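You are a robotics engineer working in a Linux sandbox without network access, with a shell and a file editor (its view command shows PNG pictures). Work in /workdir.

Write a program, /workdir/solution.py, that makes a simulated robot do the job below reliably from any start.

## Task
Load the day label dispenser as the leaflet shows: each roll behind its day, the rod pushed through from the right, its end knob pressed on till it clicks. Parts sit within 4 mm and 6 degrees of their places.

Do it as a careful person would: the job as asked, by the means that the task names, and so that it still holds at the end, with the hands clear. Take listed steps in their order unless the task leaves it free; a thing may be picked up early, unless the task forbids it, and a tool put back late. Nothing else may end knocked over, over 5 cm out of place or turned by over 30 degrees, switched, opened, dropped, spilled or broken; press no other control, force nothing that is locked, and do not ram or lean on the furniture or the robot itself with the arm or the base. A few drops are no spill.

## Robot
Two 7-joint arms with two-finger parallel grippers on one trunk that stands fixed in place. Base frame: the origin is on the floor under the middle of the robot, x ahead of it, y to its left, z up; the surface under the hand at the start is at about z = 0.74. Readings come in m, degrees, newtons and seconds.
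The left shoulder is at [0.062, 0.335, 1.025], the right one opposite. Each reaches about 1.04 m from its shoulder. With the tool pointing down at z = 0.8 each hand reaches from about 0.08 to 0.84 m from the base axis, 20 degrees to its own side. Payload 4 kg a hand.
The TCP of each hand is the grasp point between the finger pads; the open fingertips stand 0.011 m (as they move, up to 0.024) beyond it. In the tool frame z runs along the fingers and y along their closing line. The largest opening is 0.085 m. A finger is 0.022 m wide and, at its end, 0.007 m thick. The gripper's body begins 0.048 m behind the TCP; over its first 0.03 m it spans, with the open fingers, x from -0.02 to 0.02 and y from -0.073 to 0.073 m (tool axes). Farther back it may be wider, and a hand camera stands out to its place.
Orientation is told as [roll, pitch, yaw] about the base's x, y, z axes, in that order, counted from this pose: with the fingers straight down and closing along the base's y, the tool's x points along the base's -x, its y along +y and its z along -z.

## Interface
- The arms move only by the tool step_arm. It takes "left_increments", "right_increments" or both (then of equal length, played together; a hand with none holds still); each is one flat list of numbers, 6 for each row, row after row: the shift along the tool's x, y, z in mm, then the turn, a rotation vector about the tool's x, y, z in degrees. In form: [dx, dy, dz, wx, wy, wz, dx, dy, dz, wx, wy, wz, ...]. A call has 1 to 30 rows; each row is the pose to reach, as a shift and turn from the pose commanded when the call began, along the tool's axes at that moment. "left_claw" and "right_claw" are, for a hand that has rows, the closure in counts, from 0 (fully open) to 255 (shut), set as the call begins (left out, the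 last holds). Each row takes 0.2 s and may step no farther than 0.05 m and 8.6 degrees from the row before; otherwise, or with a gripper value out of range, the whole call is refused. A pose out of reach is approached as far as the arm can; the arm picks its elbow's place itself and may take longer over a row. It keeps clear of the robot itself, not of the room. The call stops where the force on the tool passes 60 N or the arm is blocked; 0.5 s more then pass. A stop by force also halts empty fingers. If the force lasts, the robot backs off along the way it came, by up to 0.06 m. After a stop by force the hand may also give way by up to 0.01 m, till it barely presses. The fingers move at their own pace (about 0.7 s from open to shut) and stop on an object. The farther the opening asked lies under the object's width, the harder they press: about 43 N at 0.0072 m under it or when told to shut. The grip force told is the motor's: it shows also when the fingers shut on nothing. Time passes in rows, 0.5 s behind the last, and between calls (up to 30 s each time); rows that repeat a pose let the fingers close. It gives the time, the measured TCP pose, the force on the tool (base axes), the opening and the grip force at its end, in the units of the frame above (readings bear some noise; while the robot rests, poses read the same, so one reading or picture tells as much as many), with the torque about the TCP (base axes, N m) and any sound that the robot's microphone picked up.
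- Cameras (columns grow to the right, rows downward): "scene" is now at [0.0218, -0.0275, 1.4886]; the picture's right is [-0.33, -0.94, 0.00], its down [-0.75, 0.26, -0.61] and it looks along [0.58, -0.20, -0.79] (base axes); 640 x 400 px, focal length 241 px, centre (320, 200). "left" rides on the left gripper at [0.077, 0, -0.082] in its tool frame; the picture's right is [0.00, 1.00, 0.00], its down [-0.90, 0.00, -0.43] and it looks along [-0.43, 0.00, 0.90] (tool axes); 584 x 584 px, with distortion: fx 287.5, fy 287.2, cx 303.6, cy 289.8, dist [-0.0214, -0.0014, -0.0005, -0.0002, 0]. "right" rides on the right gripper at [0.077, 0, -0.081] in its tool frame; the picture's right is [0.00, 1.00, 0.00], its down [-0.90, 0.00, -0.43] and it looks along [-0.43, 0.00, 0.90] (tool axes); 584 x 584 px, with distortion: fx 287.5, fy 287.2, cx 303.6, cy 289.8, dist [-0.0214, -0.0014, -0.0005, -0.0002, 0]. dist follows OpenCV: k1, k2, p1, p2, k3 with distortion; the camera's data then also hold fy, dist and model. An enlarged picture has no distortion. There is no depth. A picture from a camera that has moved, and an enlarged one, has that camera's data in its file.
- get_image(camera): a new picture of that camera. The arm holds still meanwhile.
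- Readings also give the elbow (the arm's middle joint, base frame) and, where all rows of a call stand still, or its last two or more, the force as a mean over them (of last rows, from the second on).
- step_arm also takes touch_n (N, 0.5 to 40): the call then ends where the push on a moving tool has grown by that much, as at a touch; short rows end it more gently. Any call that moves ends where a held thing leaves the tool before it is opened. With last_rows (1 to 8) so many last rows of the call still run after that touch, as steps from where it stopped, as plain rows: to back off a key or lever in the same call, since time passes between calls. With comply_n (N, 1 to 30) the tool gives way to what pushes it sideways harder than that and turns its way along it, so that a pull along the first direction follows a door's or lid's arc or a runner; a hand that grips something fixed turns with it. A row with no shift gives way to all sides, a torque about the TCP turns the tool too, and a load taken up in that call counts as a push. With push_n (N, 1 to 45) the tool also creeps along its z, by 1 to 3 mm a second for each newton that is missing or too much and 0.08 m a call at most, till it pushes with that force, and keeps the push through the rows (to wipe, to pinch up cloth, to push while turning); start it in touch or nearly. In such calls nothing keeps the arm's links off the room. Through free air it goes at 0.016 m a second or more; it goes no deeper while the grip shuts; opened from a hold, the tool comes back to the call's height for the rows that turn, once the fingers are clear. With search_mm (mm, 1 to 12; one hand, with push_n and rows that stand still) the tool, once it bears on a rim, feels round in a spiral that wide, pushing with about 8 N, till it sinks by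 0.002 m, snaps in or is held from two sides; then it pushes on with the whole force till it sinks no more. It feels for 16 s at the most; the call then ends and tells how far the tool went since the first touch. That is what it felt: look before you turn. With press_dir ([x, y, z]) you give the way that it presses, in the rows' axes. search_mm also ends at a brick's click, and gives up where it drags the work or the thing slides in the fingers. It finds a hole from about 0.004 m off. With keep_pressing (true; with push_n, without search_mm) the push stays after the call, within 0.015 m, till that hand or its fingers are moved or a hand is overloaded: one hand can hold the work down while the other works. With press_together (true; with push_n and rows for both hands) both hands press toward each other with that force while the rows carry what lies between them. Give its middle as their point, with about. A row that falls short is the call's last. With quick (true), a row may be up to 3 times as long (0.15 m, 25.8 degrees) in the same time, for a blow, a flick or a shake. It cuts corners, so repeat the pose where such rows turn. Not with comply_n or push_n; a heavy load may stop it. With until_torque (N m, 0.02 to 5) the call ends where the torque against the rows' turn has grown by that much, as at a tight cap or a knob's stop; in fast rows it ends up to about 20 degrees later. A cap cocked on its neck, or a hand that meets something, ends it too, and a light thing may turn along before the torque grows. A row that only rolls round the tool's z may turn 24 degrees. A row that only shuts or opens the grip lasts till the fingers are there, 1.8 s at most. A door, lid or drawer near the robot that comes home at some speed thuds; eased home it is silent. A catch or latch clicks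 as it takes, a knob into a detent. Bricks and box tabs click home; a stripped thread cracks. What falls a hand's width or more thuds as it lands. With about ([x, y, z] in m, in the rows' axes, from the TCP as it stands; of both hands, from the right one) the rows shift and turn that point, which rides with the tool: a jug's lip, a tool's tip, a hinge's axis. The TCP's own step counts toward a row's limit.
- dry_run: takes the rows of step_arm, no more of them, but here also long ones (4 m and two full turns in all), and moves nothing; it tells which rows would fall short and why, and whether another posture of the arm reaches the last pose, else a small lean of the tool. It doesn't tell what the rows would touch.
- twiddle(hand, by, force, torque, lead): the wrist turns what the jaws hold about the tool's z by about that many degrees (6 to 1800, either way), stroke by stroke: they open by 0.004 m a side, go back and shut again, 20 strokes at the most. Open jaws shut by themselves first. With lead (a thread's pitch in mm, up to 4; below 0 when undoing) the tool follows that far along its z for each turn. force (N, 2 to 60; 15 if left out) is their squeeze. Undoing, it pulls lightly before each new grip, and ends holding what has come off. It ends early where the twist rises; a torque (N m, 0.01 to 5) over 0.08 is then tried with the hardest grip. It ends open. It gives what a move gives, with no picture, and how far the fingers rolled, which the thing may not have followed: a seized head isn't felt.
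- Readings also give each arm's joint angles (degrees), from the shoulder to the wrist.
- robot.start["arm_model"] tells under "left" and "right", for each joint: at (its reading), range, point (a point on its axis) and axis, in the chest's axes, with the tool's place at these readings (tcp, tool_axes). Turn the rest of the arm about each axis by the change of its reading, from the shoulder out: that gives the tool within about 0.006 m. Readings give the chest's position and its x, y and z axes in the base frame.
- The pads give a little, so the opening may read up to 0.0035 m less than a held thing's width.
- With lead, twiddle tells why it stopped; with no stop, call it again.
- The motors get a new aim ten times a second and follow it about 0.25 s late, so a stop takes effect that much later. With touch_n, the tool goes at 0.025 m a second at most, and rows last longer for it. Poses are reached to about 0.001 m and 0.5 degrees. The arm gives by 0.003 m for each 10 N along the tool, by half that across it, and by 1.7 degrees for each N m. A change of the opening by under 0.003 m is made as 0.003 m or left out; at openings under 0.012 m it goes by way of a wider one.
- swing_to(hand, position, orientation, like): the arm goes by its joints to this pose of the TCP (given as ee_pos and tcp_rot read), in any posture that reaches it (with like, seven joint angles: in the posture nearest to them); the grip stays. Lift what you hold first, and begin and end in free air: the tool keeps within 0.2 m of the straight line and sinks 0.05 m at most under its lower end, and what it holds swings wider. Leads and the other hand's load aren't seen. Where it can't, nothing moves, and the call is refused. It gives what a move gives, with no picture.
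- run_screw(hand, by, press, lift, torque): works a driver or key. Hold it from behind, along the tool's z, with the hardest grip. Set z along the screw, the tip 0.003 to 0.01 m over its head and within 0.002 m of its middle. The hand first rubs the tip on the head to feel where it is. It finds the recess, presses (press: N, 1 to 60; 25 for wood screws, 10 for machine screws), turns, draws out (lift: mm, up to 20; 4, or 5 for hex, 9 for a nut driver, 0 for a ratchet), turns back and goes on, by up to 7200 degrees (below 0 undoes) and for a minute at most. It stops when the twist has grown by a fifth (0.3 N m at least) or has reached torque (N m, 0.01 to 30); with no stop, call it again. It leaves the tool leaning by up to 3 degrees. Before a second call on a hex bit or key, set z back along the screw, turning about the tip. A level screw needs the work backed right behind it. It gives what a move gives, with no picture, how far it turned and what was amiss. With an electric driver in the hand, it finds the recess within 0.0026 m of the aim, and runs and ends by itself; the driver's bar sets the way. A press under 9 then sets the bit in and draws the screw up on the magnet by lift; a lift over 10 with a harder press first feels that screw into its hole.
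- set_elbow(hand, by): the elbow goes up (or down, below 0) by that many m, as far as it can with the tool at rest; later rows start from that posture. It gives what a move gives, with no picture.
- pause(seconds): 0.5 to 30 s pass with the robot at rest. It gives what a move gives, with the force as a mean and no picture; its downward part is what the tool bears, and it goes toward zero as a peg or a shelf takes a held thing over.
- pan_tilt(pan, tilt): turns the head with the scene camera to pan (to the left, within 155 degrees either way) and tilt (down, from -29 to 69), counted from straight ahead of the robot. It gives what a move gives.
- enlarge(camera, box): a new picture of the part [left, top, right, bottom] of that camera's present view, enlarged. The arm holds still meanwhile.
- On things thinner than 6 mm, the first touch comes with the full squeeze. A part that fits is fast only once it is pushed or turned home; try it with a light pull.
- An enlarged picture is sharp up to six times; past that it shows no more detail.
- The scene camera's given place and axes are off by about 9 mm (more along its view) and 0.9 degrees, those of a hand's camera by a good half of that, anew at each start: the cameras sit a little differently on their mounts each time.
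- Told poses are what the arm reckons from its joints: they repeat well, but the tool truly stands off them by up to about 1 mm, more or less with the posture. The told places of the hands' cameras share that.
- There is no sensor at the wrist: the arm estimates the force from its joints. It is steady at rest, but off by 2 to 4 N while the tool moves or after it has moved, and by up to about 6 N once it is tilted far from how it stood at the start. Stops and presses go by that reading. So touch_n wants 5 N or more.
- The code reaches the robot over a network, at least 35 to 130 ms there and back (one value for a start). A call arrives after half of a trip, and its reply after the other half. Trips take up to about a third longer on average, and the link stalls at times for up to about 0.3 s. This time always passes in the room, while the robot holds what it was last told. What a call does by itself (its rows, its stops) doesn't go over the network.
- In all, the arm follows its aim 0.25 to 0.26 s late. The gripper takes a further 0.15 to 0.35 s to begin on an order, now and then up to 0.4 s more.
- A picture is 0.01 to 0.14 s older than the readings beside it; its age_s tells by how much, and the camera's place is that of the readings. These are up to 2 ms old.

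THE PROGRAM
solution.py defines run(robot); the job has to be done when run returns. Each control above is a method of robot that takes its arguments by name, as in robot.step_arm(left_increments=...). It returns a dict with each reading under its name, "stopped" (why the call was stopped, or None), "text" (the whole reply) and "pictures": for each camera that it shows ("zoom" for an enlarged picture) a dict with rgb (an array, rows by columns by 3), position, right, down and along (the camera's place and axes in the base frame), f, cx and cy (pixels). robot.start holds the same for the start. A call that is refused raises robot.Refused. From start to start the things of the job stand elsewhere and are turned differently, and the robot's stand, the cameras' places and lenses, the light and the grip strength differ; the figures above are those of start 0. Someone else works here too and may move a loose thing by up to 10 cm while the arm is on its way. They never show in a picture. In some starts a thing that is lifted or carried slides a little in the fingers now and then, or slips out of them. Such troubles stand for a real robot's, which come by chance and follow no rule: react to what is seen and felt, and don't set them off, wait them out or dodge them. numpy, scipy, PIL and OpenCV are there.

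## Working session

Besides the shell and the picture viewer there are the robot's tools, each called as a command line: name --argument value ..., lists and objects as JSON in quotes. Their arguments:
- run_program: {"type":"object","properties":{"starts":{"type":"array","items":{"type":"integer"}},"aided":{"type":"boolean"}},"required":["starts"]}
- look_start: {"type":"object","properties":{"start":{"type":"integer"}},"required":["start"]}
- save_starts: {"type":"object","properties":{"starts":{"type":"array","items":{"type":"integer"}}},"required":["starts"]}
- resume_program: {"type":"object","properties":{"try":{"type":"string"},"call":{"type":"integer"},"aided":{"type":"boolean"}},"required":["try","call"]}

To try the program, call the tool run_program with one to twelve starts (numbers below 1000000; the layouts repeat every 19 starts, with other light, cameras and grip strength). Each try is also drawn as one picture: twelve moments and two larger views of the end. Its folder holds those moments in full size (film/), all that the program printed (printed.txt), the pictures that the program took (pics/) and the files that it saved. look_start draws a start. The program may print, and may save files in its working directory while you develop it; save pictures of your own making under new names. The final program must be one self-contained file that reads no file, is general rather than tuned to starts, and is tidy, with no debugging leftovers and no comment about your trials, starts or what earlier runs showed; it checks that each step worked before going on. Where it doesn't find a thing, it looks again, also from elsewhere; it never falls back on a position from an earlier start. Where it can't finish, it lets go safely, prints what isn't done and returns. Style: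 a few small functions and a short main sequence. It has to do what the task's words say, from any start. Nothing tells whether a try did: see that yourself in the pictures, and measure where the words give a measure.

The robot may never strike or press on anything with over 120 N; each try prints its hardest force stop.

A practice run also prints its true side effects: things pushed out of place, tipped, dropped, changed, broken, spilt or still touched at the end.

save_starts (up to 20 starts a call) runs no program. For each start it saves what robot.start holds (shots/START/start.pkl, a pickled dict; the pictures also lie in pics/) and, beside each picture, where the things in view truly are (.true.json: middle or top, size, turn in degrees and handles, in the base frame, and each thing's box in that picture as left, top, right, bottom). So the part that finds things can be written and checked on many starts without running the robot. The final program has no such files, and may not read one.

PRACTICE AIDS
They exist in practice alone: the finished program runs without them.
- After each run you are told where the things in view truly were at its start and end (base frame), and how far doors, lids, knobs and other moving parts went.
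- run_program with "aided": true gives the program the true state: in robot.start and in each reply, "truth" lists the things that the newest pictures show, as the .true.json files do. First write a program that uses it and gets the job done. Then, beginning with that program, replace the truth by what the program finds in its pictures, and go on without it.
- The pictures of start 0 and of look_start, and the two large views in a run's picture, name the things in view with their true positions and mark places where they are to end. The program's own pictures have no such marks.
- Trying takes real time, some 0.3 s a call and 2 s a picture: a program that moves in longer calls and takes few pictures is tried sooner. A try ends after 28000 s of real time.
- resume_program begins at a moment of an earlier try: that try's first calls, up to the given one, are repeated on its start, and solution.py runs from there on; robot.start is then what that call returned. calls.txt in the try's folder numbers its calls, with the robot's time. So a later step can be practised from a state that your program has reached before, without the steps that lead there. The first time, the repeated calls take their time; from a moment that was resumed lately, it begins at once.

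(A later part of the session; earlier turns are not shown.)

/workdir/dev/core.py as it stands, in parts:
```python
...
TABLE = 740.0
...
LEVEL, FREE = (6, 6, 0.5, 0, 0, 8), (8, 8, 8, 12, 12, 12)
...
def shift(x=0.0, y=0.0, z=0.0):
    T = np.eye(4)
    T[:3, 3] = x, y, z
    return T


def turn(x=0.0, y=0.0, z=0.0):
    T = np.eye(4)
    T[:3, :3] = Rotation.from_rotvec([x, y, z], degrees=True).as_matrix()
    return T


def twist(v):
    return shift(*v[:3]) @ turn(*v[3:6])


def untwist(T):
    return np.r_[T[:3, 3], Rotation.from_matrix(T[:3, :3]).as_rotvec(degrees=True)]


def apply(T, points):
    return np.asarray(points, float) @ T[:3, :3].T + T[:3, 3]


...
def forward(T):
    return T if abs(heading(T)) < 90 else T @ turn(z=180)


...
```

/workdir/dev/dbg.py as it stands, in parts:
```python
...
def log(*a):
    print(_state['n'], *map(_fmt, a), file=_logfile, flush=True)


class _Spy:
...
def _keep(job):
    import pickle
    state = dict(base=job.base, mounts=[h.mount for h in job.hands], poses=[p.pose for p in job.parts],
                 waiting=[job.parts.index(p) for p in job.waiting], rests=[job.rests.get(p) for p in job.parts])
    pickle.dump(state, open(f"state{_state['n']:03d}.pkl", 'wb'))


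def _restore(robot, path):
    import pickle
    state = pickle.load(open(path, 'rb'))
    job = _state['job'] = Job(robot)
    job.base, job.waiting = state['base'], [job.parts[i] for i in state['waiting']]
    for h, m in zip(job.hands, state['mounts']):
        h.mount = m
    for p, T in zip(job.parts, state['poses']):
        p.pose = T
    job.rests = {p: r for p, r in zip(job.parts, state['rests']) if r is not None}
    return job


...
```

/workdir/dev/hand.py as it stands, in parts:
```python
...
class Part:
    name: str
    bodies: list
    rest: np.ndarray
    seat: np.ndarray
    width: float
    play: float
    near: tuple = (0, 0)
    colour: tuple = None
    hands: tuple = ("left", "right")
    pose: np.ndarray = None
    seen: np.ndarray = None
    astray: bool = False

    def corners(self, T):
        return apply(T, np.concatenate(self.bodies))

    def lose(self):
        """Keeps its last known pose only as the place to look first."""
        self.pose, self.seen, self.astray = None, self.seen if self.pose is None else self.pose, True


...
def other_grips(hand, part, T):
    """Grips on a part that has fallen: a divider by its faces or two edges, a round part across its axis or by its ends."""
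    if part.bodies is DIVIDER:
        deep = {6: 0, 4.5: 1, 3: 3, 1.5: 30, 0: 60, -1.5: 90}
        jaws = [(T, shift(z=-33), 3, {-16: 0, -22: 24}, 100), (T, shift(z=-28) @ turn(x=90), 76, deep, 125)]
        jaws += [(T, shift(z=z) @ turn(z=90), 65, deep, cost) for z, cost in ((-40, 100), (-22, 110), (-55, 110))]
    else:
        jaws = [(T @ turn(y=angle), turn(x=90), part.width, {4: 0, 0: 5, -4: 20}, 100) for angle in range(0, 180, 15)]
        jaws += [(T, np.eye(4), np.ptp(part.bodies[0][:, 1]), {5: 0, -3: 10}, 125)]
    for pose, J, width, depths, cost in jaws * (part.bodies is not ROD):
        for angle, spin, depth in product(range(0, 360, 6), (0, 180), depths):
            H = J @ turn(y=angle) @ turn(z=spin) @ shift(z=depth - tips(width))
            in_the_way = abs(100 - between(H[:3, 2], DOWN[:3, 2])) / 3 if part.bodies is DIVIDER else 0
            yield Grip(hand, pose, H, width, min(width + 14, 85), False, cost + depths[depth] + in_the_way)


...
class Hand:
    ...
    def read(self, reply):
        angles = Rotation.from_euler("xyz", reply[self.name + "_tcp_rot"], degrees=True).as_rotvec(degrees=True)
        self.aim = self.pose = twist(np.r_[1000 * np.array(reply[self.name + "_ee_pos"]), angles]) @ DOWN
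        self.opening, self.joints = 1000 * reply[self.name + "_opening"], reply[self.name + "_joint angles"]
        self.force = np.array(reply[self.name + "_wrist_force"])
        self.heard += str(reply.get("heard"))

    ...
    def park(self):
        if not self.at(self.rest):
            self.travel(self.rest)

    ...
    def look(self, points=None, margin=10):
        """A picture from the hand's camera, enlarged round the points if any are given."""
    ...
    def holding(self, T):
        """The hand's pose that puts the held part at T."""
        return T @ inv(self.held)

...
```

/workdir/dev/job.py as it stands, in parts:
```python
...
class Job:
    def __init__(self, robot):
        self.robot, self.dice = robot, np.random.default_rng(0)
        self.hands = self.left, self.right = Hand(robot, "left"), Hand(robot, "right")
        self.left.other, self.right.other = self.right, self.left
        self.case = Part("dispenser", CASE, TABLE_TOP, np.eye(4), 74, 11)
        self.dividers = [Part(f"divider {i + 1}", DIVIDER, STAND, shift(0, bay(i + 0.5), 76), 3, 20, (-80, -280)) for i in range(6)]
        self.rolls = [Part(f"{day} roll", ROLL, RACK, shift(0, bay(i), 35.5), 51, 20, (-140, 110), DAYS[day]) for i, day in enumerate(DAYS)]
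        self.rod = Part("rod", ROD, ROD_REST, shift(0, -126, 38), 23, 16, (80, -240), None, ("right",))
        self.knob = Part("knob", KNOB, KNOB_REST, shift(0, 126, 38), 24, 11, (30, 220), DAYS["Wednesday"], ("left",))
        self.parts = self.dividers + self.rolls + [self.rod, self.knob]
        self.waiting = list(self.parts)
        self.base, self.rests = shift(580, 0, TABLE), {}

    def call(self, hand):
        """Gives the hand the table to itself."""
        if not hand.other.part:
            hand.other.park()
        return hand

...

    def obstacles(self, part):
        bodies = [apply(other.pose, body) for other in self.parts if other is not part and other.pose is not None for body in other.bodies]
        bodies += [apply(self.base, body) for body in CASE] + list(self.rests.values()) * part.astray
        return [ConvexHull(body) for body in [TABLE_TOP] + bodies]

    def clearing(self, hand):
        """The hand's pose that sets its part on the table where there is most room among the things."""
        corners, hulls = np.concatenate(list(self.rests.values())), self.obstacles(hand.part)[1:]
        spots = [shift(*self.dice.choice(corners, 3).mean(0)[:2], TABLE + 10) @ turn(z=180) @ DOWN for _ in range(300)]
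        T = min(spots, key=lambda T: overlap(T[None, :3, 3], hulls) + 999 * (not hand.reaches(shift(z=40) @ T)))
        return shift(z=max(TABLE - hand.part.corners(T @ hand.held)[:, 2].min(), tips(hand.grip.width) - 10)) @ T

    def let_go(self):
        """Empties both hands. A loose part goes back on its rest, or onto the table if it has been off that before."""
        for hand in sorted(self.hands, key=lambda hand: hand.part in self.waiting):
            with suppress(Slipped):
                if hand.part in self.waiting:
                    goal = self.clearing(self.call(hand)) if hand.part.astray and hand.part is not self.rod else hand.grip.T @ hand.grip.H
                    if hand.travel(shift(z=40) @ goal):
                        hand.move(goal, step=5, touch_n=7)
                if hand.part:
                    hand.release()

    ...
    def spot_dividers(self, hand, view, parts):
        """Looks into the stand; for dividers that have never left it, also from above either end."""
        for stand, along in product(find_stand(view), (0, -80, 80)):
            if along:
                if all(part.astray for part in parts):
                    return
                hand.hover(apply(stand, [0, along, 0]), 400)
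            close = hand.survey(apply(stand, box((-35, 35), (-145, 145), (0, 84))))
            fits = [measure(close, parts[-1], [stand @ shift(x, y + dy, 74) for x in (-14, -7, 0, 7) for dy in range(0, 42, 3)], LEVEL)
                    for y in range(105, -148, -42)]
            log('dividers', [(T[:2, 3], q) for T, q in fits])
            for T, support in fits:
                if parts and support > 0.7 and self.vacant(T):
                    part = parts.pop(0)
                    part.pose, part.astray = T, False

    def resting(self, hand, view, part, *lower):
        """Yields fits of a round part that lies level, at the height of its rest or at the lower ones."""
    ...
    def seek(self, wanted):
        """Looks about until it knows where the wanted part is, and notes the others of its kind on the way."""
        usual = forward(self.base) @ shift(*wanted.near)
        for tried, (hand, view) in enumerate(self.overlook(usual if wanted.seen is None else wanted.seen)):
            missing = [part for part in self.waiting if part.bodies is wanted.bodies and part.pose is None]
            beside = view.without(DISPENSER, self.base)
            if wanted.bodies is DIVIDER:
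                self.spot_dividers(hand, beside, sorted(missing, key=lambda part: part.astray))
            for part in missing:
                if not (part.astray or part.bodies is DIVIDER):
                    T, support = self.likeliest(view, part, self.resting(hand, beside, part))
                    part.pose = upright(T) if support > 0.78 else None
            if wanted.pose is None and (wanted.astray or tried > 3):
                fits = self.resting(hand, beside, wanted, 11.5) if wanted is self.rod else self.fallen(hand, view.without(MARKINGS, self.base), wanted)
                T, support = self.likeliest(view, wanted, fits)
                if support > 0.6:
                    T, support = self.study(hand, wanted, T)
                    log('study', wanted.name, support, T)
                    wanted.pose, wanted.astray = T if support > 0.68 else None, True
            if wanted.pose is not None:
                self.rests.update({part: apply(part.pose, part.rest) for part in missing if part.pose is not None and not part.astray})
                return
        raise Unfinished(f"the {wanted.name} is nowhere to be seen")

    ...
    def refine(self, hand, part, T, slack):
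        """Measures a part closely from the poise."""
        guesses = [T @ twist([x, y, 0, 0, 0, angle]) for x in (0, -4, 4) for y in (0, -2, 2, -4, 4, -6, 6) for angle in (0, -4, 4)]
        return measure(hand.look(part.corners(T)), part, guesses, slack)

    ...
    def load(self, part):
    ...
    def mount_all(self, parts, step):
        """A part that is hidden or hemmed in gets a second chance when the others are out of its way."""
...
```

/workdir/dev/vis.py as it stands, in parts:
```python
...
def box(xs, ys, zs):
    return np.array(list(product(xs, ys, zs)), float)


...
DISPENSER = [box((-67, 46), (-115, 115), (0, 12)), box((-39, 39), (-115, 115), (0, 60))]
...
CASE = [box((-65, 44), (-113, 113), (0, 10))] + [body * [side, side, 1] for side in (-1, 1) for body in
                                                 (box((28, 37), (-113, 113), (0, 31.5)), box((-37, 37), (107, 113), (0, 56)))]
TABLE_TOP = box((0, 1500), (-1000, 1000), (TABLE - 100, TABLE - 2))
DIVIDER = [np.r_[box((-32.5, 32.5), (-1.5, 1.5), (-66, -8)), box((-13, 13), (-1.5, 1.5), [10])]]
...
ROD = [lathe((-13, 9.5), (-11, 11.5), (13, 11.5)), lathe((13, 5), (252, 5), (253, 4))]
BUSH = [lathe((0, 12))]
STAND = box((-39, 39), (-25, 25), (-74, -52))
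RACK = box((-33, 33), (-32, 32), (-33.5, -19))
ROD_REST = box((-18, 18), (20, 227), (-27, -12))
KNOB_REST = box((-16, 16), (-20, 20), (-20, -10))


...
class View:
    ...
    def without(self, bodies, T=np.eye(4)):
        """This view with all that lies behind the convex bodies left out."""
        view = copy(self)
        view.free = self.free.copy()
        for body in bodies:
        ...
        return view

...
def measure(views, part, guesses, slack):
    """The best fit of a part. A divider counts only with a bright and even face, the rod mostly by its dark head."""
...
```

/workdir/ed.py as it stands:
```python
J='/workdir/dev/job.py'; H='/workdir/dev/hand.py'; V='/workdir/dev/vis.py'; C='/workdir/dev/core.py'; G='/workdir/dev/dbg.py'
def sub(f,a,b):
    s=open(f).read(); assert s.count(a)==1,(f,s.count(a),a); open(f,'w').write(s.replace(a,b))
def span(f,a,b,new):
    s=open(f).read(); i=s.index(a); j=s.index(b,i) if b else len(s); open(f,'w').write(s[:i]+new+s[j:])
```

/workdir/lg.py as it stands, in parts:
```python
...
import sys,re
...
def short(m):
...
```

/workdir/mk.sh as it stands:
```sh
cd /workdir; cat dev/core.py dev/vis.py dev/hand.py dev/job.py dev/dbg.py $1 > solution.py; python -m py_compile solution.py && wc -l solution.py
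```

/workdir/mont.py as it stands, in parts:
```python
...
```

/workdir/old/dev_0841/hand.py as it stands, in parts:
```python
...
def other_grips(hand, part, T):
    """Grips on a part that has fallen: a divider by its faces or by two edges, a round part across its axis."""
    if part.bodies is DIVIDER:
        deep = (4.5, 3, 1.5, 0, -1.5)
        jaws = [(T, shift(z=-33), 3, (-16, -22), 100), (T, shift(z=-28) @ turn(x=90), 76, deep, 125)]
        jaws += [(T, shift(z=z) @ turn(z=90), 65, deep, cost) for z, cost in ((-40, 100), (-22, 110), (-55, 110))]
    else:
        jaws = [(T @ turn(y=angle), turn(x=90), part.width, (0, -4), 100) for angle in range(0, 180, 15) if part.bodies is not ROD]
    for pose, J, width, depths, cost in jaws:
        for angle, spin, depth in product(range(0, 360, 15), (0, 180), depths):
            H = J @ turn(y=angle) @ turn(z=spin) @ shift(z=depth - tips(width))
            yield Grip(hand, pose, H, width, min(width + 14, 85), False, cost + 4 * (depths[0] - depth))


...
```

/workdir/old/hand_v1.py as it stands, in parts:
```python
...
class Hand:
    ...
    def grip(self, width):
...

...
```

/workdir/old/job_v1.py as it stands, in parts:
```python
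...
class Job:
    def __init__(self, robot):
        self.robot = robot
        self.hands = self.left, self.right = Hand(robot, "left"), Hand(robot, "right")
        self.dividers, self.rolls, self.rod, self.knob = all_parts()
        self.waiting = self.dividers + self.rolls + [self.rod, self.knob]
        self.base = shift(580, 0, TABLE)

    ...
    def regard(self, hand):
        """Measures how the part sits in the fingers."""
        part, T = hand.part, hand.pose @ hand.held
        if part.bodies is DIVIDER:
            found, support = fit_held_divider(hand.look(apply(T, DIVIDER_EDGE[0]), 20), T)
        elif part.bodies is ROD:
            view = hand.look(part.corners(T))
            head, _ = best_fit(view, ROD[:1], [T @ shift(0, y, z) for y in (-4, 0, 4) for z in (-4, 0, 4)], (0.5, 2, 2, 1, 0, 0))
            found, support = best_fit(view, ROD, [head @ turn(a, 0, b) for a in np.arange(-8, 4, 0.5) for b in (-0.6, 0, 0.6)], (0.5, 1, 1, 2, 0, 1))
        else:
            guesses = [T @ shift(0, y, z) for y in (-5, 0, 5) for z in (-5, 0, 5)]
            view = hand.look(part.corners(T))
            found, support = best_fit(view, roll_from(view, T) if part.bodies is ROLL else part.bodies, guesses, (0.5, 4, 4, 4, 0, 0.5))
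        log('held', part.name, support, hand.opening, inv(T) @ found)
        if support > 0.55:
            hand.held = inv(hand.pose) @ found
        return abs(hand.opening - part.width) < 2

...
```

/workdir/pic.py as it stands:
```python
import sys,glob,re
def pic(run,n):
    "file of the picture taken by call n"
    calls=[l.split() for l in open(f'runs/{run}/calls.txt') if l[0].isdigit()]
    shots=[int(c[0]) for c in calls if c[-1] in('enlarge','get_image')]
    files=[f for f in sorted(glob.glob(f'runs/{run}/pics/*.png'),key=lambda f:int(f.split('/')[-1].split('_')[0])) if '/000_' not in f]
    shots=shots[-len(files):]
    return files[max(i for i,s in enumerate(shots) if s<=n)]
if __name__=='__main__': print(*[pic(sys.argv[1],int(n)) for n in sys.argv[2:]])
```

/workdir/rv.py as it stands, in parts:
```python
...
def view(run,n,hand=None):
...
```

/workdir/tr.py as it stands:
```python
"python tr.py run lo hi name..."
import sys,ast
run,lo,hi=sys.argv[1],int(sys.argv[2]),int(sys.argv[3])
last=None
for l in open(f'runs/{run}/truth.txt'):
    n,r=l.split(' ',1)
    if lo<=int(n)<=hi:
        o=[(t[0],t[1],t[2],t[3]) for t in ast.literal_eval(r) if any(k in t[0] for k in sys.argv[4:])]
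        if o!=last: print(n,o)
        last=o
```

View /tmp/a.png

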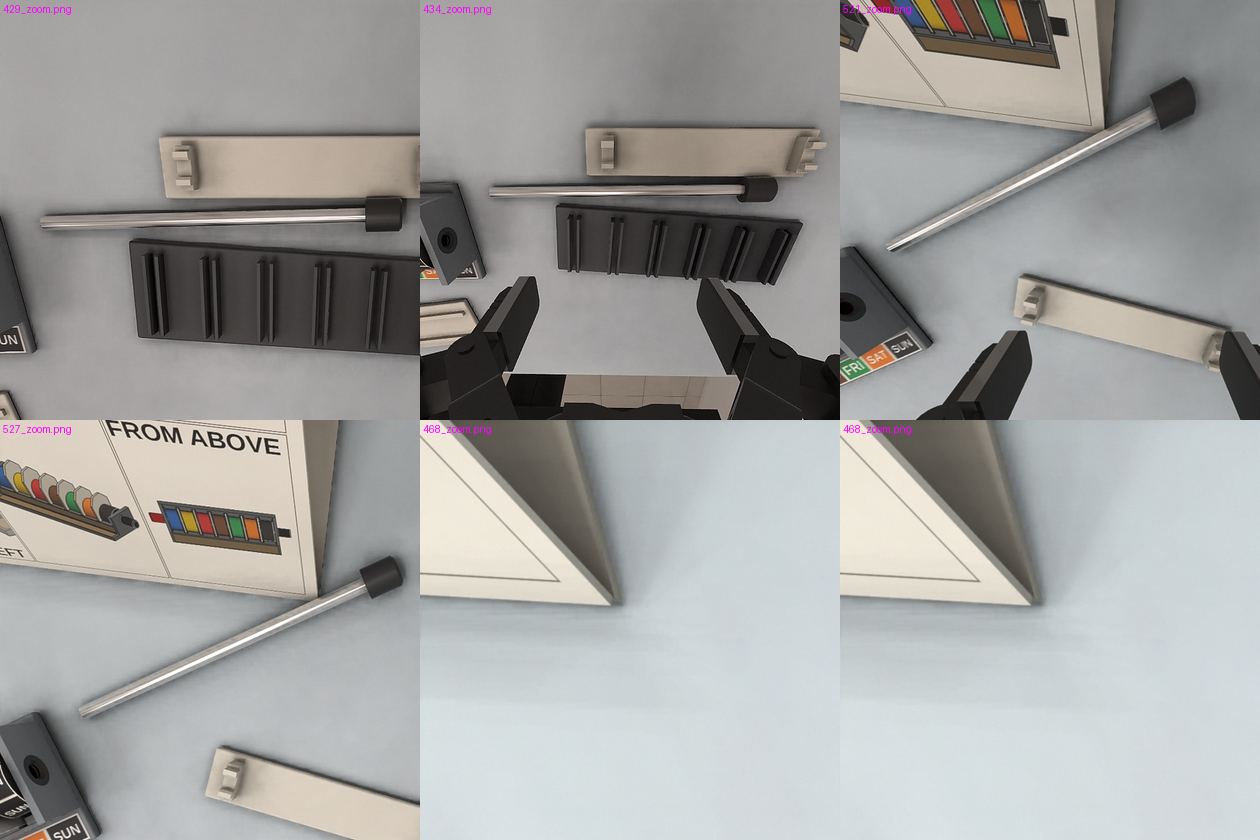

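```bash
cd /workdir && grep -n "divider 6\|dividers\|DROP" runs/037_start202/log.txt | grep -v "spot divider" | cut -c1-250 | sed 's/\.[0-9] / /g; s/\.[0-9]\]/]/g' | head -22;  python tr.py 037_start202 0 260 "roll divider" | cut -c1-330 | sed 's/.roll divider., //g' | head -5; python mont.py /tmp/a.png 3 420 $(python pic.py 037_start202 49 51 53 240 244 250)
```

```text
6:49 dividers [[[628 -65] 0.45] [[638 -110] 0.74] [[638 -110] 0.74] [[649 -150] 0.89] [[658 -191] 0.92] [[668 -232] 1.00] [[677 -273] 0.93]]
7:51 dividers [[[627 -63] 0.38] [[637 -106] 0.61] [[638 -109] 0.79] [[648 -151] 0.69] [[658 -190] 0.88] [[667 -232] 0.97] [[677 -273] 1.00]]
8:53 dividers [[[628 -68] 0.89] [[628 -68] 0.89] [[637 -109] 1.00] [[647 -150] 0.92] [[667 -231] 1.00] [[667 -231] 1.00] [[677 -272] 0.68]]
22:77 DROP divider 1 2 12 [638 -108 907 -2 -2 13]
24:83 dividers [[[628 -64] 0.43] [[641 -113] 0.00] [[648 -151] 0.94] [[656 -192] 0.88] [[667 -232] 0.89] [[677 -273] 0.93] [[678 -280] 0.36]]
31:97 dividers [[[628 -61] 0.48] [[639 -106] 0.00] [[648 -151] 0.88] [[657 -190] 0.86] [[667 -232] 0.00] [[676 -272] 0.00] [[680 -290] 0.30]]
39:115 dividers [[[624 -63] 0.37] [[640 -103] 0.00] [[648 -151] 0.88] [[657 -190] 0.86] [[667 -232] 1.00] [[677 -272] 0.00] [[678 -280] 0.39]]
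103:238 choose divider 6 False [left 3 31] [628 -68 814 0.00 0.00 13]
105:243 hover divider 6 left 3 31 0.31 [625 -64 813 0.00 0.00 18] [-1.34 4 -0.17 0.00 0.00 5]
106:247 dividers [[[638 -59] 0.37] [[631 -108] 0.00] [[649 -148] 0.00] [[661 -197] 0.00] [[671 -239] 0.00] [[671 -239] 0.00] [[681 -281] 0.34]]
109:253 dividers [[[628 -63] 0.52] [[631 -69] 0.42] [[635 -113] 0.00] [[659 -153] 0.00] [[667 -229] 0.00] [[676 -271] 0.00] [[688 -291] 0.34]]
113:263 dividers [[[453 -13] 0.28] [[518 -38] 0.13] [[518 -47] 0.07] [[597 -71] 0.17] [[638 -69] 0.11] [[651 -91] 0.35] [[678 -98] 0.00]]
118:272 dividers [[[631 -45] 0.00] [[630 -60] 0.33] [[636 -123] 0.00] [[647 -124] 0.00] [[646 -211] 0.00] [[652 -253] 0.00] [[659 -294] 0.00]]
122:282 dividers [[[627 -61] 0.61] [[640 -98] 0.00] [[650 -140] 0.00] [[661 -193] 0.00] [[672 -234] 0.00] [[673 -235] 0.00] [[682 -278] 0.00]]
127:292 dividers [[[473 -33] 0.00] [[498 -41] 0.16] [[530 -25] 0.12] [[598 -58] 0.15] [[601 -55] 0.16] [[648 -90] 0.00] [[676 -100] 0.00]]
132:302 study divider 6 0.75 [597 297 794 71 -65 67]
133:302 choose divider 6 True [left 3 113] [597 297 794 71 -65 67]
134:305 reach divider 6 [0.30 0.57 -0.04 -0.06 -0.10 0.24]
136:311 dividers [[[591 -59] 0.07] [[599 -69] 0.15] [[653 -78] 0.41] [[670 -89] 0.00] [[729 -81] 0.04] [[790 -120] 0.00] [[830 -131] 0.00]]
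138:321 dividers [[[627 -63] 0.65] [[631 -69] 0.44] [[643 -111] 0.00] [[660 -152] 0.00] [[667 -229] 0.00] [[676 -271] 0.00] [[688 -291] 0.36]]
144:331 dividers [[[476 -24] 0.03] [[523 -17] 0.13] [[523 -42] 0.12] [[597 -69] 0.12] [[636 -70] 0.10] [[652 -80] 0.32] [[677 -93] 0.00]]
147:340 dividers [[[629 -46] 0.00] [[629 -64] 0.45] [[646 -121] 0.00] [[636 -153] 0.00] [[646 -211] 0.00] [[652 -253] 0.00] [[659 -294] 0.00]]
2 [([0.629, -0.068, 0.786], -76.0, 0), ([0.639, -0.109, 0.786], -76.0, 0), ([0.649, -0.15, 0.786], -76.0, 0), ([0.659, -0.19, 0.786], -76.0, 0), ([0.669, -0.231, 0.786], -76.0, 0), ([0.679, -0.272, 0.786], -76.0, 0)]
79 [([0.63, -0.064, 0.786], -76.0, 6), ([0.701, -0.06, 0.746], 14.0, 87), ([0.649, -0.149, 0.786], -76.0, 0), ([0.659, -0.19, 0.786], -76.0, 0), ([0.669, -0.231, 0.786], -76.0, 0), ([0.679, -0.272, 0.786], -76.0, 0)]
94 [([0.63, -0.064, 0.786], -76.0, 6), ([0.709, -0.06, 0.741], -89.0, 90), ([0.649, -0.149, 0.786], -76.0, 0), ([0.659, -0.19, 0.786], -76.0, 0), ([0.669, -0.231, 0.786], -76.0, 0), ([0.679, -0.272, 0.786], -76.0, 0)]
112 [([0.63, -0.064, 0.786], -76.0, 6), ([0.755, -0.057, 0.741], -89.0, 90), ([0.649, -0.149, 0.786], -76.0, 0), ([0.659, -0.19, 0.786], -76.0, 0), ([0.669, -0.231, 0.786], -76.0, 0), ([0.679, -0.272, 0.786], -76.0, 0)]
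127 [([0.63, -0.064, 0.786], -76.0, 6), ([0.755, -0.058, 0.846], -161.0, 90), ([0.649, -0.149, 0.786], -76.0, 0), ([0.659, -0.19, 0.786], -76.0, 0), ([0.669, -0.231, 0.786], -76.0, 0), ([0.679, -0.272, 0.786], -76.0, 0)]
```

View /tmp/a.png

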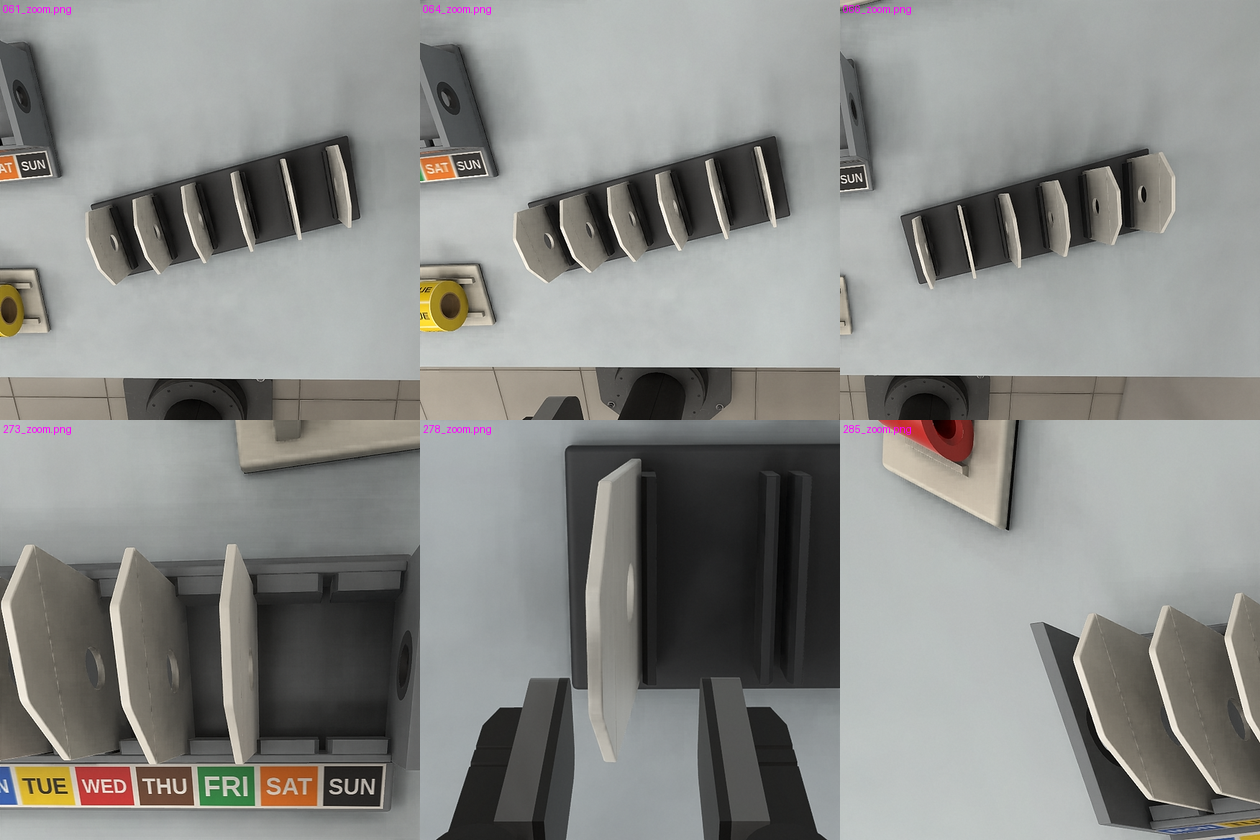

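```bash
cd /workdir && cat rv.py && cat > e_x.py <<'EOF'
from ed import *
sub(V, '''STAND = box((-39, 39), (-25, 25), (-74, -52))
RACK = box((-33, 33), (-32, 32), (-33.5, -19))
ROD_REST = box((-18, 18), (20, 227), (-27, -12))
KNOB_REST = box((-16, 16), (-20, 20), (-20, -10))
''', '''STAND = [box((-39, 39), (-25, 25), (-74, -52))]
RACK = [box((-33, 33), (-32, 32), (-33.5, -19))]
ROD_REST = [box((-18, 18), (20, 227), (-27, -23))] + [box((-12, 12), (y - 5, y + 5), (-27, 2)) for y in (40, 207)]
KNOB_REST = [box((-16, 16), (-20, 20), (-20, -10))]
LEANS = [shift(z=-66) @ turn(x=angle) @ shift(z=66) for angle in (0, -6, 6)]
''')
sub(H, '''    rest: np.ndarray
''', '''    rest: list
''')
sub(H, '''    seen: np.ndarray = None
''', '''    seen: np.ndarray = None
    home: np.ndarray = None
''')
sub(H, '''    else:
        jaws = [(T @ turn(y=angle), turn(x=90), part.width,''', '''    elif part.bodies is ROD:
        low = hand.name in part.hands and part.home is not None and T[2, 3] < TABLE + 20
        jaws = [(T @ turn(y=angle), shift(y=y) @ turn(x=90), 10, {6: 0, 4: 2, 2: 10}, abs(y - 120) / 5 - 60)
                for angle, y in product(range(45, 136, 5), range(60, 181, 20)) if low]
    else:
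        jaws = [(T @ turn(y=angle), turn(x=90), part.width,''')
sub(H, "in jaws * (part.bodies is not ROD):", "in jaws:")
sub(H, '''"""Grips on a part that has fallen: a divider by its faces or two edges, a round part across its axis or by its ends."""''',
 '''"""Grips on a fallen part: a divider by its faces or two edges, the rod by its shaft, the others across or by their ends."""''')
sub(J, 'Part("dispenser", CASE, TABLE_TOP,', 'Part("dispenser", CASE, [],')
sub(J, "self.base, self.rests = shift(580, 0, TABLE), {}", "self.base = shift(580, 0, TABLE)")
sub(J, '''    def obstacles(self, part):''', '''    def rests(self):
        return [apply(part.home, body) for part in self.parts if part.home is not None for body in part.rest]

    def obstacles(self, part):''')
sub(J, "list(self.rests.values()) * part.astray", "self.rests() * part.astray")
sub(J, "np.concatenate(list(self.rests.values()))", "np.concatenate(self.rests())")
sub(J, '''    def let_go(self):
        """Empties both hands. A loose part goes back on its rest, or onto the table if it has been off that before."""
''', '''    def berth(self, hand):
        """The hand's pose that puts its part down: on its rest, or on the table if it was taken from elsewhere."""
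        if hand.part is self.rod and self.rod.home is not None:
            return min((hand.holding(self.rod.home @ turn(y=angle)) for angle in range(0, 360, 3)), key=hand.strain)
        return self.clearing(hand) if hand.part.astray and hand.part is not self.rod else hand.grip.T @ hand.grip.H

    def let_go(self):
        """Empties both hands."""
''')
sub(J, "goal = self.clearing(self.call(hand)) if hand.part.astray and hand.part is not self.rod else hand.grip.T @ hand.grip.H", "goal = self.berth(self.call(hand))")
sub(J, '''                self.rests.update({part: apply(part.pose, part.rest) for part in missing if part.pose is not None and not part.astray})
''', '''                for part in missing:
                    part.home = part.pose if part.home is None and not part.astray else part.home
''')
sub(J, "[stand @ shift(x, y + dy, 74) for x in (-14, -7, 0, 7) for dy in range(0, 42, 3)]", "[stand @ shift(x, y + dy, 74) @ lean for x, dy, lean in product((-14, -7, 0, 7), range(0, 42, 3), LEANS)]")
sub(J, '''        return measure(hand.look(part.corners(T)), part, guesses, slack)''', '''        leans = LEANS if part.bodies is DIVIDER else LEANS[:1]
        return measure(hand.look(part.corners(T)), part, [G @ lean for G in guesses for lean in leans], slack)''')
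sub(J, '''            beside = view.without(DISPENSER, self.base)
''', '''            beside = view.without(DISPENSER, self.base)
''')
sub(J, "fits = self.resting(hand, beside, wanted, 11.5) if wanted is self.rod", "fits = self.resting(hand, beside.without(stand * (tried % 2)), wanted, 11.5) if wanted is self.rod")
sub(J, '''        usual = forward(self.base) @ shift(*wanted.near)
''', '''        usual = forward(self.base) @ shift(*wanted.near)
        stand = [apply(part.home, STAND[0]) for part in self.dividers if part.home is not None]
''')
sub(G, "rests=[job.rests.get(p) for p in job.parts])", "homes=[p.home for p in job.parts])")
sub(G, '''    job.rests = {p: r for p, r in zip(job.parts, state['rests']) if r is not None}
''', '''    for p, T, r in zip(job.parts, state.get('homes', state['poses']), state.get('rests', [None] * 15)):
        p.home = T
        if r is not None:
            old = p.rest[0] if p is not job.rod else box((-18, 18), (20, 227), (-27, -12))
            p.home = np.r_[np.linalg.lstsq(np.c_[old, np.ones(8)], r, rcond=None)[0].T, [[0, 0, 0, 1]]]
''')
EOF
python e_x.py && sh mk.sh
```

```text
exec(open('/workdir/ld.py').read())
import re
from pic import pic
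def mounts(run):
    m={}
    for l in open(f'/workdir/runs/{run}/log.txt'):
        k=re.match(r'\d+ mount (\w+) \[(.*?)\]',l)
        if k: m[k[1]]=twist(np.array([float(x) for x in k[2].split()])[:6])
    return m
def view(run,n,hand=None):
    f=pic(run,n); p=load(f); k=p['name'].split('_')[1]
    return View(p,mounts(run)[hand or k])
1466 solution.py
```

```bash
cd /workdir && cat ld.py | head -20; cat > s1.py <<'EOF'
exec(open('rv.py').read())
import time
part=Part('d',DIVIDER,STAND,np.eye(4),3,20)
run='037_start202'
stand=shift(654,-170,740)@turn(z=14)
def hand_of(n):
    f=load(pic(run,n)); P=f['position']; return None
for n,h in [(49,'right'),(51,'right'),(53,'right'),(247,'right'),(253,'right'),(282,'right'),(321,'right'),(83,'right')]:
    v=view(run,n,h); t=time.time()
    fits=[measure(v,part,[stand@shift(x,y+dy,74)@lean for x,dy,lean in product((-14,-7,0,7),range(0,42,3),LEANS)],LEVEL) for y in range(105,-148,-42)]
    print(n,round(time.time()-t,1),*[f'[{T[0,3]:.0f} {T[1,3]:.0f} l{np.degrees(np.arcsin(T[2,1])):.0f} {q:.2f}]' for T,q in fits])
v=view(run,243,'left'); T=shift(628,-68,814)@turn(z=13)
g=[T @ twist([x, y, 0, 0, 0, angle])@l for x in (0, -4, 4) for y in (0, -2, 2, -4, 4, -6, 6) for angle in (0, -4, 4) for l in LEANS]
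T,q=measure(v,part,g,(4,4,1,0,0,4)); print(untwist(T).round(1),q)
EOF
python s1.py
```

```text
exec(open('/workdir/dev/core.py').read()+open('/workdir/dev/vis.py').read())
from dv import load,loadrun
from PIL import Image
np.set_printoptions(precision=1,suppress=True,linewidth=200)
def draw(view, items, col=(255,0,255)):
    im=np.clip(view.rgb,0,255).astype(np.uint8).copy(); im[view.free==0]=im[view.free==0]//2+np.array([0,0,90],np.uint8)
    for bodies,T in items:
        for b in bodies:
            p,n=outline(view,b,T); uv=view.project(apply(T,p))
            for u,m in zip(uv,n): cv2.circle(im,tuple((u*16).round().astype(int).tolist()),12,col,-1,cv2.LINE_AA,4)
    return im
def sheet(ims,cols=3,f='/tmp/a.png',size=None):
    if size: ims=[cv2.resize(i,(size,int(size*i.shape[0]/i.shape[1])),interpolation=cv2.INTER_AREA) for i in ims]
    h=max(i.shape[0] for i in ims); w=max(i.shape[1] for i in ims); W=np.zeros((h*((len(ims)+cols-1)//cols),w*cols,3),np.uint8)
    for k,i in enumerate(ims): W[h*(k//cols):h*(k//cols)+i.shape[0],w*(k%cols):w*(k%cols)+i.shape[1]]=i
    Image.fromarray(W).save(f)Traceback (most recent call last):
  File "/workdir/s1.py", line 3, in <module>
    part=Part('d',DIVIDER,STAND,np.eye(4),3,20)
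         ^^^^
NameError: name 'Part' is not defined. Did you mean: 'apart'?
```

```bash
cd /workdir && sed -i "1s|.*|exec(''.join(open(f'/workdir/dev/{f}.py').read() for f in ('core','vis','hand'))); log=lambda *a:None|" ld.py && python s1.py
```

```text
49 2.4 [629 -69 l0 0.75] [639 -111 l0 0.74] [649 -150 l0 0.89] [658 -192 l0 0.92] [668 -233 l0 1.00] [668 -233 l0 1.00] [677 -274 l0 0.93]
51 2.8 [629 -70 l6 0.58] [639 -110 l0 0.79] [648 -151 l0 0.67] [658 -191 l0 0.88] [668 -232 l0 0.97] [677 -273 l0 1.00] [676 -271 l-6 0.89]
53 2.3 [628 -69 l0 0.89] [638 -110 l0 1.00] [648 -151 l0 0.92] [647 -152 l-6 0.50] [667 -231 l0 1.00] [666 -232 l-6 0.70] [677 -273 l-6 0.65]
247 2.2 [628 -63 l-6 1.00] [628 -63 l-6 1.00] [640 -109 l-6 0.00] [661 -197 l6 0.00] [670 -232 l0 0.00] [670 -233 l-6 0.00] [678 -268 l-6 0.00]
253 2.4 [629 -63 l-6 0.86] [629 -63 l-6 0.86] [651 -118 l6 0.00] [659 -153 l0 0.00] [661 -189 l-6 0.00] [676 -265 l-6 0.00] [673 -288 l-6 0.37]
282 2.8 [627 -62 l0 0.61] [637 -99 l0 0.00] [648 -134 l-6 0.00] [646 -160 l6 0.00] [673 -198 l6 0.00] [680 -234 l0 0.00] [689 -268 l-6 0.00]
321 2.8 [629 -63 l-6 0.86] [629 -63 l-6 0.86] [645 -118 l6 0.00] [660 -153 l0 0.00] [662 -189 l-6 0.00] [676 -265 l-6 0.00] [676 -287 l-6 0.38]
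83 2.9 [629 -62 l-6 0.89] [629 -62 l-6 0.89] [648 -151 l0 0.94] [648 -151 l0 0.94] [667 -232 l0 0.89] [677 -273 l0 0.93] [677 -274 l-6 0.65]
[629.3 -61.3 814.   -6.   -0.7  13.5] 0.9571428571428572
```

```bash
cd /workdir && cat > dev/t2.py <<'EOF'


def run(robot):
    import glob, re
    clock = robot.start['clock']
    for name, call in RESUMES:
        t = [float(l.split()[1]) for l in open(f'/workdir/runs/{name}/calls.txt') if l.split()[0] == str(call)][0]
        if abs(t - clock) < 1.5:
            break
    files = [f for f in sorted(glob.glob(f'/workdir/runs/{name}/state*.pkl')) if int(f[-7:-4]) <= call]
    job = _restore(_Spy(robot), files[-1])
    log('resumed', name, files[-1])
    job.waiting[0].lose()
    try:
        for parts, step in ((job.dividers, job.load), (job.rolls, job.load), ([job.rod], job.thread), ([job.knob], job.cap)):
            parts = [p for p in parts if p in job.waiting[:1]]
            job.mount_all(parts, step)
            if parts:
                break
    except Unfinished as reason:
        print('Stopped', reason)
        job.let_go()
    for hand in job.hands:
        hand.park()
RESUMES = [('037_start200', 378), ('037_start206', 470), ('037_start203', 417)]
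EOF
sh mk.sh dev/t2.py; for r in 037_start200:378 037_start206:470 037_start203:417; do grep "^${r#*:} " runs/${r%:*}/calls.txt; done
```

```text
1491 solution.py
378 614.8 s step_arm
470 799.8 s step_arm
417 649.9 s step_arm
```

resume_program --try "037_start200" --call 378 --aided true

```text
start 200: the program ran to its end; ended at 726 s after 59 calls; force stops 0; side effects: none; picture: runs/038_start200/film.png
truly, at the start (base frame, m): label dispenser middle [0.605, 0.03, 0.768], turned -88.0 degrees; roll divider middle [0.603, -0.193, 0.786], turned -94.0 degrees; roll divider middle [0.6, -0.235, 0.786], turned -94.0 degrees; roll divider middle [0.597, -0.277, 0.786], turned -94.0 degrees; roll divider middle [0.595, -0.319, 0.786], turned -94.0 degrees; roll divider middle [0.592, -0.361, 0.786], turned -94.0 degrees; roll divider middle [0.589, -0.403, 0.786], turned -94.0 degrees; monday label roll middle [0.452, 0.141, 0.773], turned -86.0 degrees; tuesday label roll middle [0.479, -0.024, 0.773], turned -86.0 degrees; wednesday label roll middle [0.426, 0.307, 0.773], turned -86.0 degrees; thursday label roll middle [0.47, 0.031, 0.773], turned -86.0 degrees; friday label roll middle [0.434, 0.252, 0.773], turned -86.0 degrees; saturday label roll middle [0.461, 0.086, 0.773], turned -86.0 degrees; sunday label roll middle [0.443, 0.197, 0.773], turned -86.0 degrees; dispenser rod middle [0.69, -0.316, 0.767], turned 180.0 degrees; end knob middle [0.571, 0.254, 0.76], turned -26.0 degrees
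truly, at the end (base frame, m): label dispenser middle [0.605, 0.031, 0.768], turned -88.0 degrees; roll divider middle [0.611, 0.108, 0.788], turned -88.0 degrees; roll divider middle [0.612, 0.077, 0.788], turned -88.0 degrees; roll divider middle [0.613, 0.046, 0.788], turned -88.0 degrees; roll divider middle [0.615, 0.015, 0.788], turned -88.0 degrees; roll divider middle [0.616, -0.016, 0.788], turned -89.0 degrees; roll divider middle [0.617, -0.046, 0.788], turned -88.0 degrees; monday label roll middle [0.612, 0.124, 0.776], turned -178.0 degrees; tuesday label roll middle [0.61, 0.091, 0.776], turned 2.0 degrees; wednesday label roll middle [0.615, 0.064, 0.775], turned 2.0 degrees; thursday label roll middle [0.613, 0.03, 0.776], turned -178.0 degrees; friday label roll middle [0.617, 0.0, 0.776], turned -178.0 degrees; saturday label roll middle [0.618, -0.031, 0.775], turned -178.0 degrees; sunday label roll middle [0.617, -0.062, 0.776], turned 1.0 degrees; dispenser rod middle [0.614, 0.025, 0.777], turned 2.0 degrees; end knob middle [0.571, 0.254, 0.76], turned -26.0 degrees
```

resume_program --try "037_start206" --call 470 --aided true

```text
start 206: the program ran to its end; ended at 911 s after 55 calls; force stops 0; side effects: none; picture: runs/039_start206/film.png
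truly, at the start (base frame, m): label dispenser middle [0.668, 0.119, 0.768], turned -65.0 degrees; roll divider middle [0.426, -0.046, 0.786], turned -87.0 degrees; roll divider middle [0.428, -0.088, 0.786], turned -87.0 degrees; roll divider middle [0.43, -0.13, 0.786], turned -87.0 degrees; roll divider middle [0.432, -0.172, 0.786], turned -87.0 degrees; roll divider middle [0.434, -0.214, 0.786], turned -87.0 degrees; roll divider middle [0.435, -0.256, 0.786], turned -87.0 degrees; monday label roll middle [0.5, 0.22, 0.773], turned -88.0 degrees; tuesday label roll middle [0.515, 0.053, 0.773], turned -88.0 degrees; wednesday label roll middle [0.485, 0.387, 0.773], turned -88.0 degrees; thursday label roll middle [0.51, 0.108, 0.773], turned -88.0 degrees; friday label roll middle [0.49, 0.332, 0.773], turned -88.0 degrees; saturday label roll middle [0.505, 0.164, 0.773], turned -88.0 degrees; sunday label roll middle [0.495, 0.276, 0.773], turned -88.0 degrees; dispenser rod middle [0.693, -0.201, 0.767], turned 165.0 degrees; end knob middle [0.698, 0.348, 0.76], turned -32.0 degrees
truly, at the end (base frame, m): label dispenser middle [0.666, 0.122, 0.768], turned -65.0 degrees; roll divider middle [0.708, 0.057, 0.788], turned -65.0 degrees; roll divider middle [0.642, 0.196, 0.788], turned -65.0 degrees; roll divider middle [0.656, 0.168, 0.788], turned 115.0 degrees; roll divider middle [0.669, 0.14, 0.788], turned -65.0 degrees; roll divider middle [0.681, 0.112, 0.788], turned -65.0 degrees; roll divider middle [0.695, 0.085, 0.788], turned -65.0 degrees; monday label roll middle [0.634, 0.21, 0.776], turned 25.0 degrees; tuesday label roll middle [0.647, 0.182, 0.776], turned 25.0 degrees; wednesday label roll middle [0.662, 0.154, 0.776], turned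 -155.0 degrees; thursday label roll middle [0.675, 0.126, 0.776], turned -155.0 degrees; friday label roll middle [0.688, 0.099, 0.776], turned -154.0 degrees; saturday label roll middle [0.702, 0.072, 0.776], turned -155.0 degrees; sunday label roll middle [0.716, 0.042, 0.776], turned -155.0 degrees; dispenser rod middle [0.677, 0.12, 0.777], turned 25.0 degrees; end knob middle [0.698, 0.348, 0.76], turned -32.0 degrees
```

resume_program --try "037_start203" --call 417 --aided true

```text
start 203: the program ran to its end; ended at 2058 s after 704 calls; force stops 0; side effects: none; picture: runs/040_start203/film.png
truly, at the start (base frame, m): label dispenser middle [0.57, 0.064, 0.768], turned -84.0 degrees; roll divider middle [0.507, -0.105, 0.786], turned -92.0 degrees; roll divider middle [0.505, -0.147, 0.786], turned -92.0 degrees; roll divider middle [0.503, -0.189, 0.786], turned -92.0 degrees; roll divider middle [0.502, -0.231, 0.786], turned -92.0 degrees; roll divider middle [0.5, -0.273, 0.786], turned -92.0 degrees; roll divider middle [0.498, -0.315, 0.786], turned -92.0 degrees; monday label roll middle [0.4, 0.205, 0.773], turned -86.0 degrees; tuesday label roll middle [0.417, 0.038, 0.773], turned -86.0 degrees; wednesday label roll middle [0.382, 0.372, 0.773], turned -86.0 degrees; thursday label roll middle [0.411, 0.094, 0.773], turned -86.0 degrees; friday label roll middle [0.388, 0.317, 0.773], turned -86.0 degrees; saturday label roll middle [0.406, 0.15, 0.773], turned -86.0 degrees; sunday label roll middle [0.394, 0.261, 0.773], turned -86.0 degrees; dispenser rod middle [0.614, -0.224, 0.767], turned -167.0 degrees; end knob middle [0.509, 0.321, 0.76], turned 12.0 degrees
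truly, at the end (base frame, m): label dispenser middle [0.571, 0.066, 0.768], turned -97.0 degrees; roll divider middle [0.589, 0.142, 0.788], turned -97.0 degrees; roll divider middle [0.572, -0.011, 0.788], turned -97.0 degrees; roll divider middle [0.585, 0.112, 0.788], turned -96.0 degrees; roll divider middle [0.582, 0.081, 0.788], turned -97.0 degrees; roll divider middle [0.579, 0.05, 0.788], turned -97.0 degrees; roll divider middle [0.575, 0.019, 0.788], turned -96.0 degrees; monday label roll middle [0.591, 0.158, 0.776], turned 173.0 degrees; tuesday label roll middle [0.588, 0.127, 0.775], turned 174.0 degrees; wednesday label roll middle [0.582, 0.097, 0.776], turned 173.0 degrees; thursday label roll middle [0.58, 0.066, 0.775], turned 174.0 degrees; friday label roll middle [0.577, 0.034, 0.775], turned 174.0 degrees; saturday label roll middle [0.574, 0.003, 0.776], turned 173.0 degrees; sunday label roll middle [0.57, -0.027, 0.776], turned 174.0 degrees; dispenser rod middle [0.556, -0.209, 0.749], turned 178.0 degrees; end knob middle [0.509, 0.321, 0.76], turned 12.0 degrees
Stopped the rod can't be picked up
```

```bash
cd /workdir && python lg.py 038_start200 0 99 print; python lg.py 039_start206 0 99 print;  python lg.py 040_start203 0 130 print | head -20; python mont.py /tmp/a.png 3 420 $(python pic.py 040_start203 8 20 33)
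```

```text
4 resumed 037_start200 /workdir/runs/037_start200/state366.pkl
16 study rod 0.75 [659 -365 752 -1.5 1.4 1.2]
16 choose rod True [right 10 20] [659 -365 752 -1.5 1.4 1.2]
19 reach rod [-0.1 0.5 -2.8 -0.3 0.2 0]
20 grip 10.0
28 spot rod 1.00 [692 -438 765 0 0 1.6]
32 study rod 0.97 [693 -437 767 0.1 17 1.6]
32 choose rod True [right 23 32] [693 -437 767 0.1 17 1.6]
37 reach rod [0.2 0.6 0.9 -0.3 0.2 0.1]
38 grip 22.4
43 reach dispenser [0.2 0.1 0.1 0.1 -0.1 0.1]
44 grip 74.0
46 held rod 0.88 22.4 [-0.8 -0.7 -0.3 -0.2 0 -0.3]
47 bush 1.00 [0.1 0 1.2 0 0 0]
52 rod [0 0] 0.77
53 home [0.5 -0.6 -0.6 0.2 0 0]
4 resumed 037_start206 /workdir/runs/037_start206/state458.pkl
9 spot rod 0.98 [868 -228 751 0 0 25]
13 study rod 0.91 [868 -229 752 -0.4 6 24]
13 choose rod True [right 10 23] [868 -229 752 -0.4 6 24]
16 reach rod [0.1 0.3 0.2 -0.1 0.2 -0.1]
17 grip 10.1
18 TRUE rod off [0.1 2.3 -5] at [820 -117 768] 24.0 91 10.1
25 spot rod 1.00 [662 -318 765 0 0 -15]
29 study rod 0.92 [663 -319 767 0.1 3 -15]
29 choose rod True [right 23 43] [663 -319 767 0.1 3 -15]
34 reach rod [0.2 -0.2 0.3 -0.2 0.2 -0.1]
35 grip 22.3
40 reach dispenser [-0.3 0.3 0.3 0.1 0.2 -0.1]
41 grip 74.0
43 held rod 0.82 22.3 [-0.5 4 -1.2 1.8 0 0.3]
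44 bush 1.00 [-1.4 0 -0.3 0 0 0]
48 rod [0 0] 0.10
49 home [0.2 7 -0.3 0 -0.1 -0.2]
4 resumed 037_start203 /workdir/runs/037_start203/state405.pkl
11 spot rod 0.71 [555 -324 767 0 0 -2.7]
13 spot rod 0.85 [552 -329 751 0 0 -2.8]
18 study rod 0.71 [552 -329 750 -1.5 -43 -2.3]
18 choose rod True None [552 -329 750 -1.5 -43 -2.3]
87 spot rod 0.80 [552 -328 753 0 0 -2.1]
91 study rod 0.85 [552 -328 753 -1.5 -6 -1.9]
91 choose rod True None [552 -328 753 -1.5 -6 -1.9]
103 study rod 0.15 [760 1.6 749 11 -5 -95]Traceback (most recent call last):
  File "/workdir/pic.py", line 9, in <module>
    if __name__=='__main__': print(*[pic(sys.argv[1],int(n)) for n in sys.argv[2:]])
                                     ~~~^^^^^^^^^^^^^^^^^^^^
  File "/workdir/pic.py", line 8, in pic
    return files[max(i for i,s in enumerate(shots) if s<=n)]
                 ~~~^^^^^^^^^^^^^^^^^^^^^^^^^^^^^^^^^^^^^^^
ValueError: max() iterable argument is empty
Traceback (most recent call last):
  File "/workdir/mont.py", line 12, in <module>
    mont(sys.argv[4:],sys.argv[1],int(sys.argv[2]),int(sys.argv[3]) or None)
    ~~~~^^^^^^^^^^^^^^^^^^^^^^^^^^^^^^^^^^^^^^^^^^^^^^^^^^^^^^^^^^^^^^^^^^^^
  File "/workdir/mont.py", line 6, in mont
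    w=max(i.width for i in ims); h=max(i.height for i in ims)
ValueError: max() iterable argument is empty
```

```bash
cd /workdir && python - <<'EOF'
import json,glob
seen={}
for f in glob.glob('shots/*/**/*.true.json',recursive=True)+glob.glob('start0/pics/*.true.json'):
    d=json.load(open(f)); d=d if isinstance(d,list) else d.get('things',d)
    for t in d:
        seen.setdefault(t['name'],t.get('size'))
print(seen)
EOF
ls runs/040_start203/pics | head -12; python mont.py /tmp/a.png 2 560 $(ls runs/040_start203/pics/*.png | sed -n '11p;13p')
```

```text
{'label dispenser': [0.226, 0.109, 0.056], 'roll divider': [0.003, 0.065, 0.076], 'monday label roll': [0.051, 0.051, 0.024], 'tuesday label roll': [0.051, 0.051, 0.024], 'wednesday label roll': [0.051, 0.051, 0.024], 'thursday label roll': [0.051, 0.051, 0.024], 'friday label roll': [0.051, 0.051, 0.024], 'saturday label roll': [0.051, 0.051, 0.024], 'sunday label roll': [0.051, 0.051, 0.024], 'dispenser rod': [0.023, 0.023, 0.266], 'end knob': [0.024, 0.024, 0.026]}
1000_left.json
1000_left.png
1001_zoom.json
1001_zoom.png
1002_zoom.json
1002_zoom.png
1004_zoom.json
1004_zoom.png
1006_zoom.json
1006_zoom.png
1009_right.json
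1009_right.png
```

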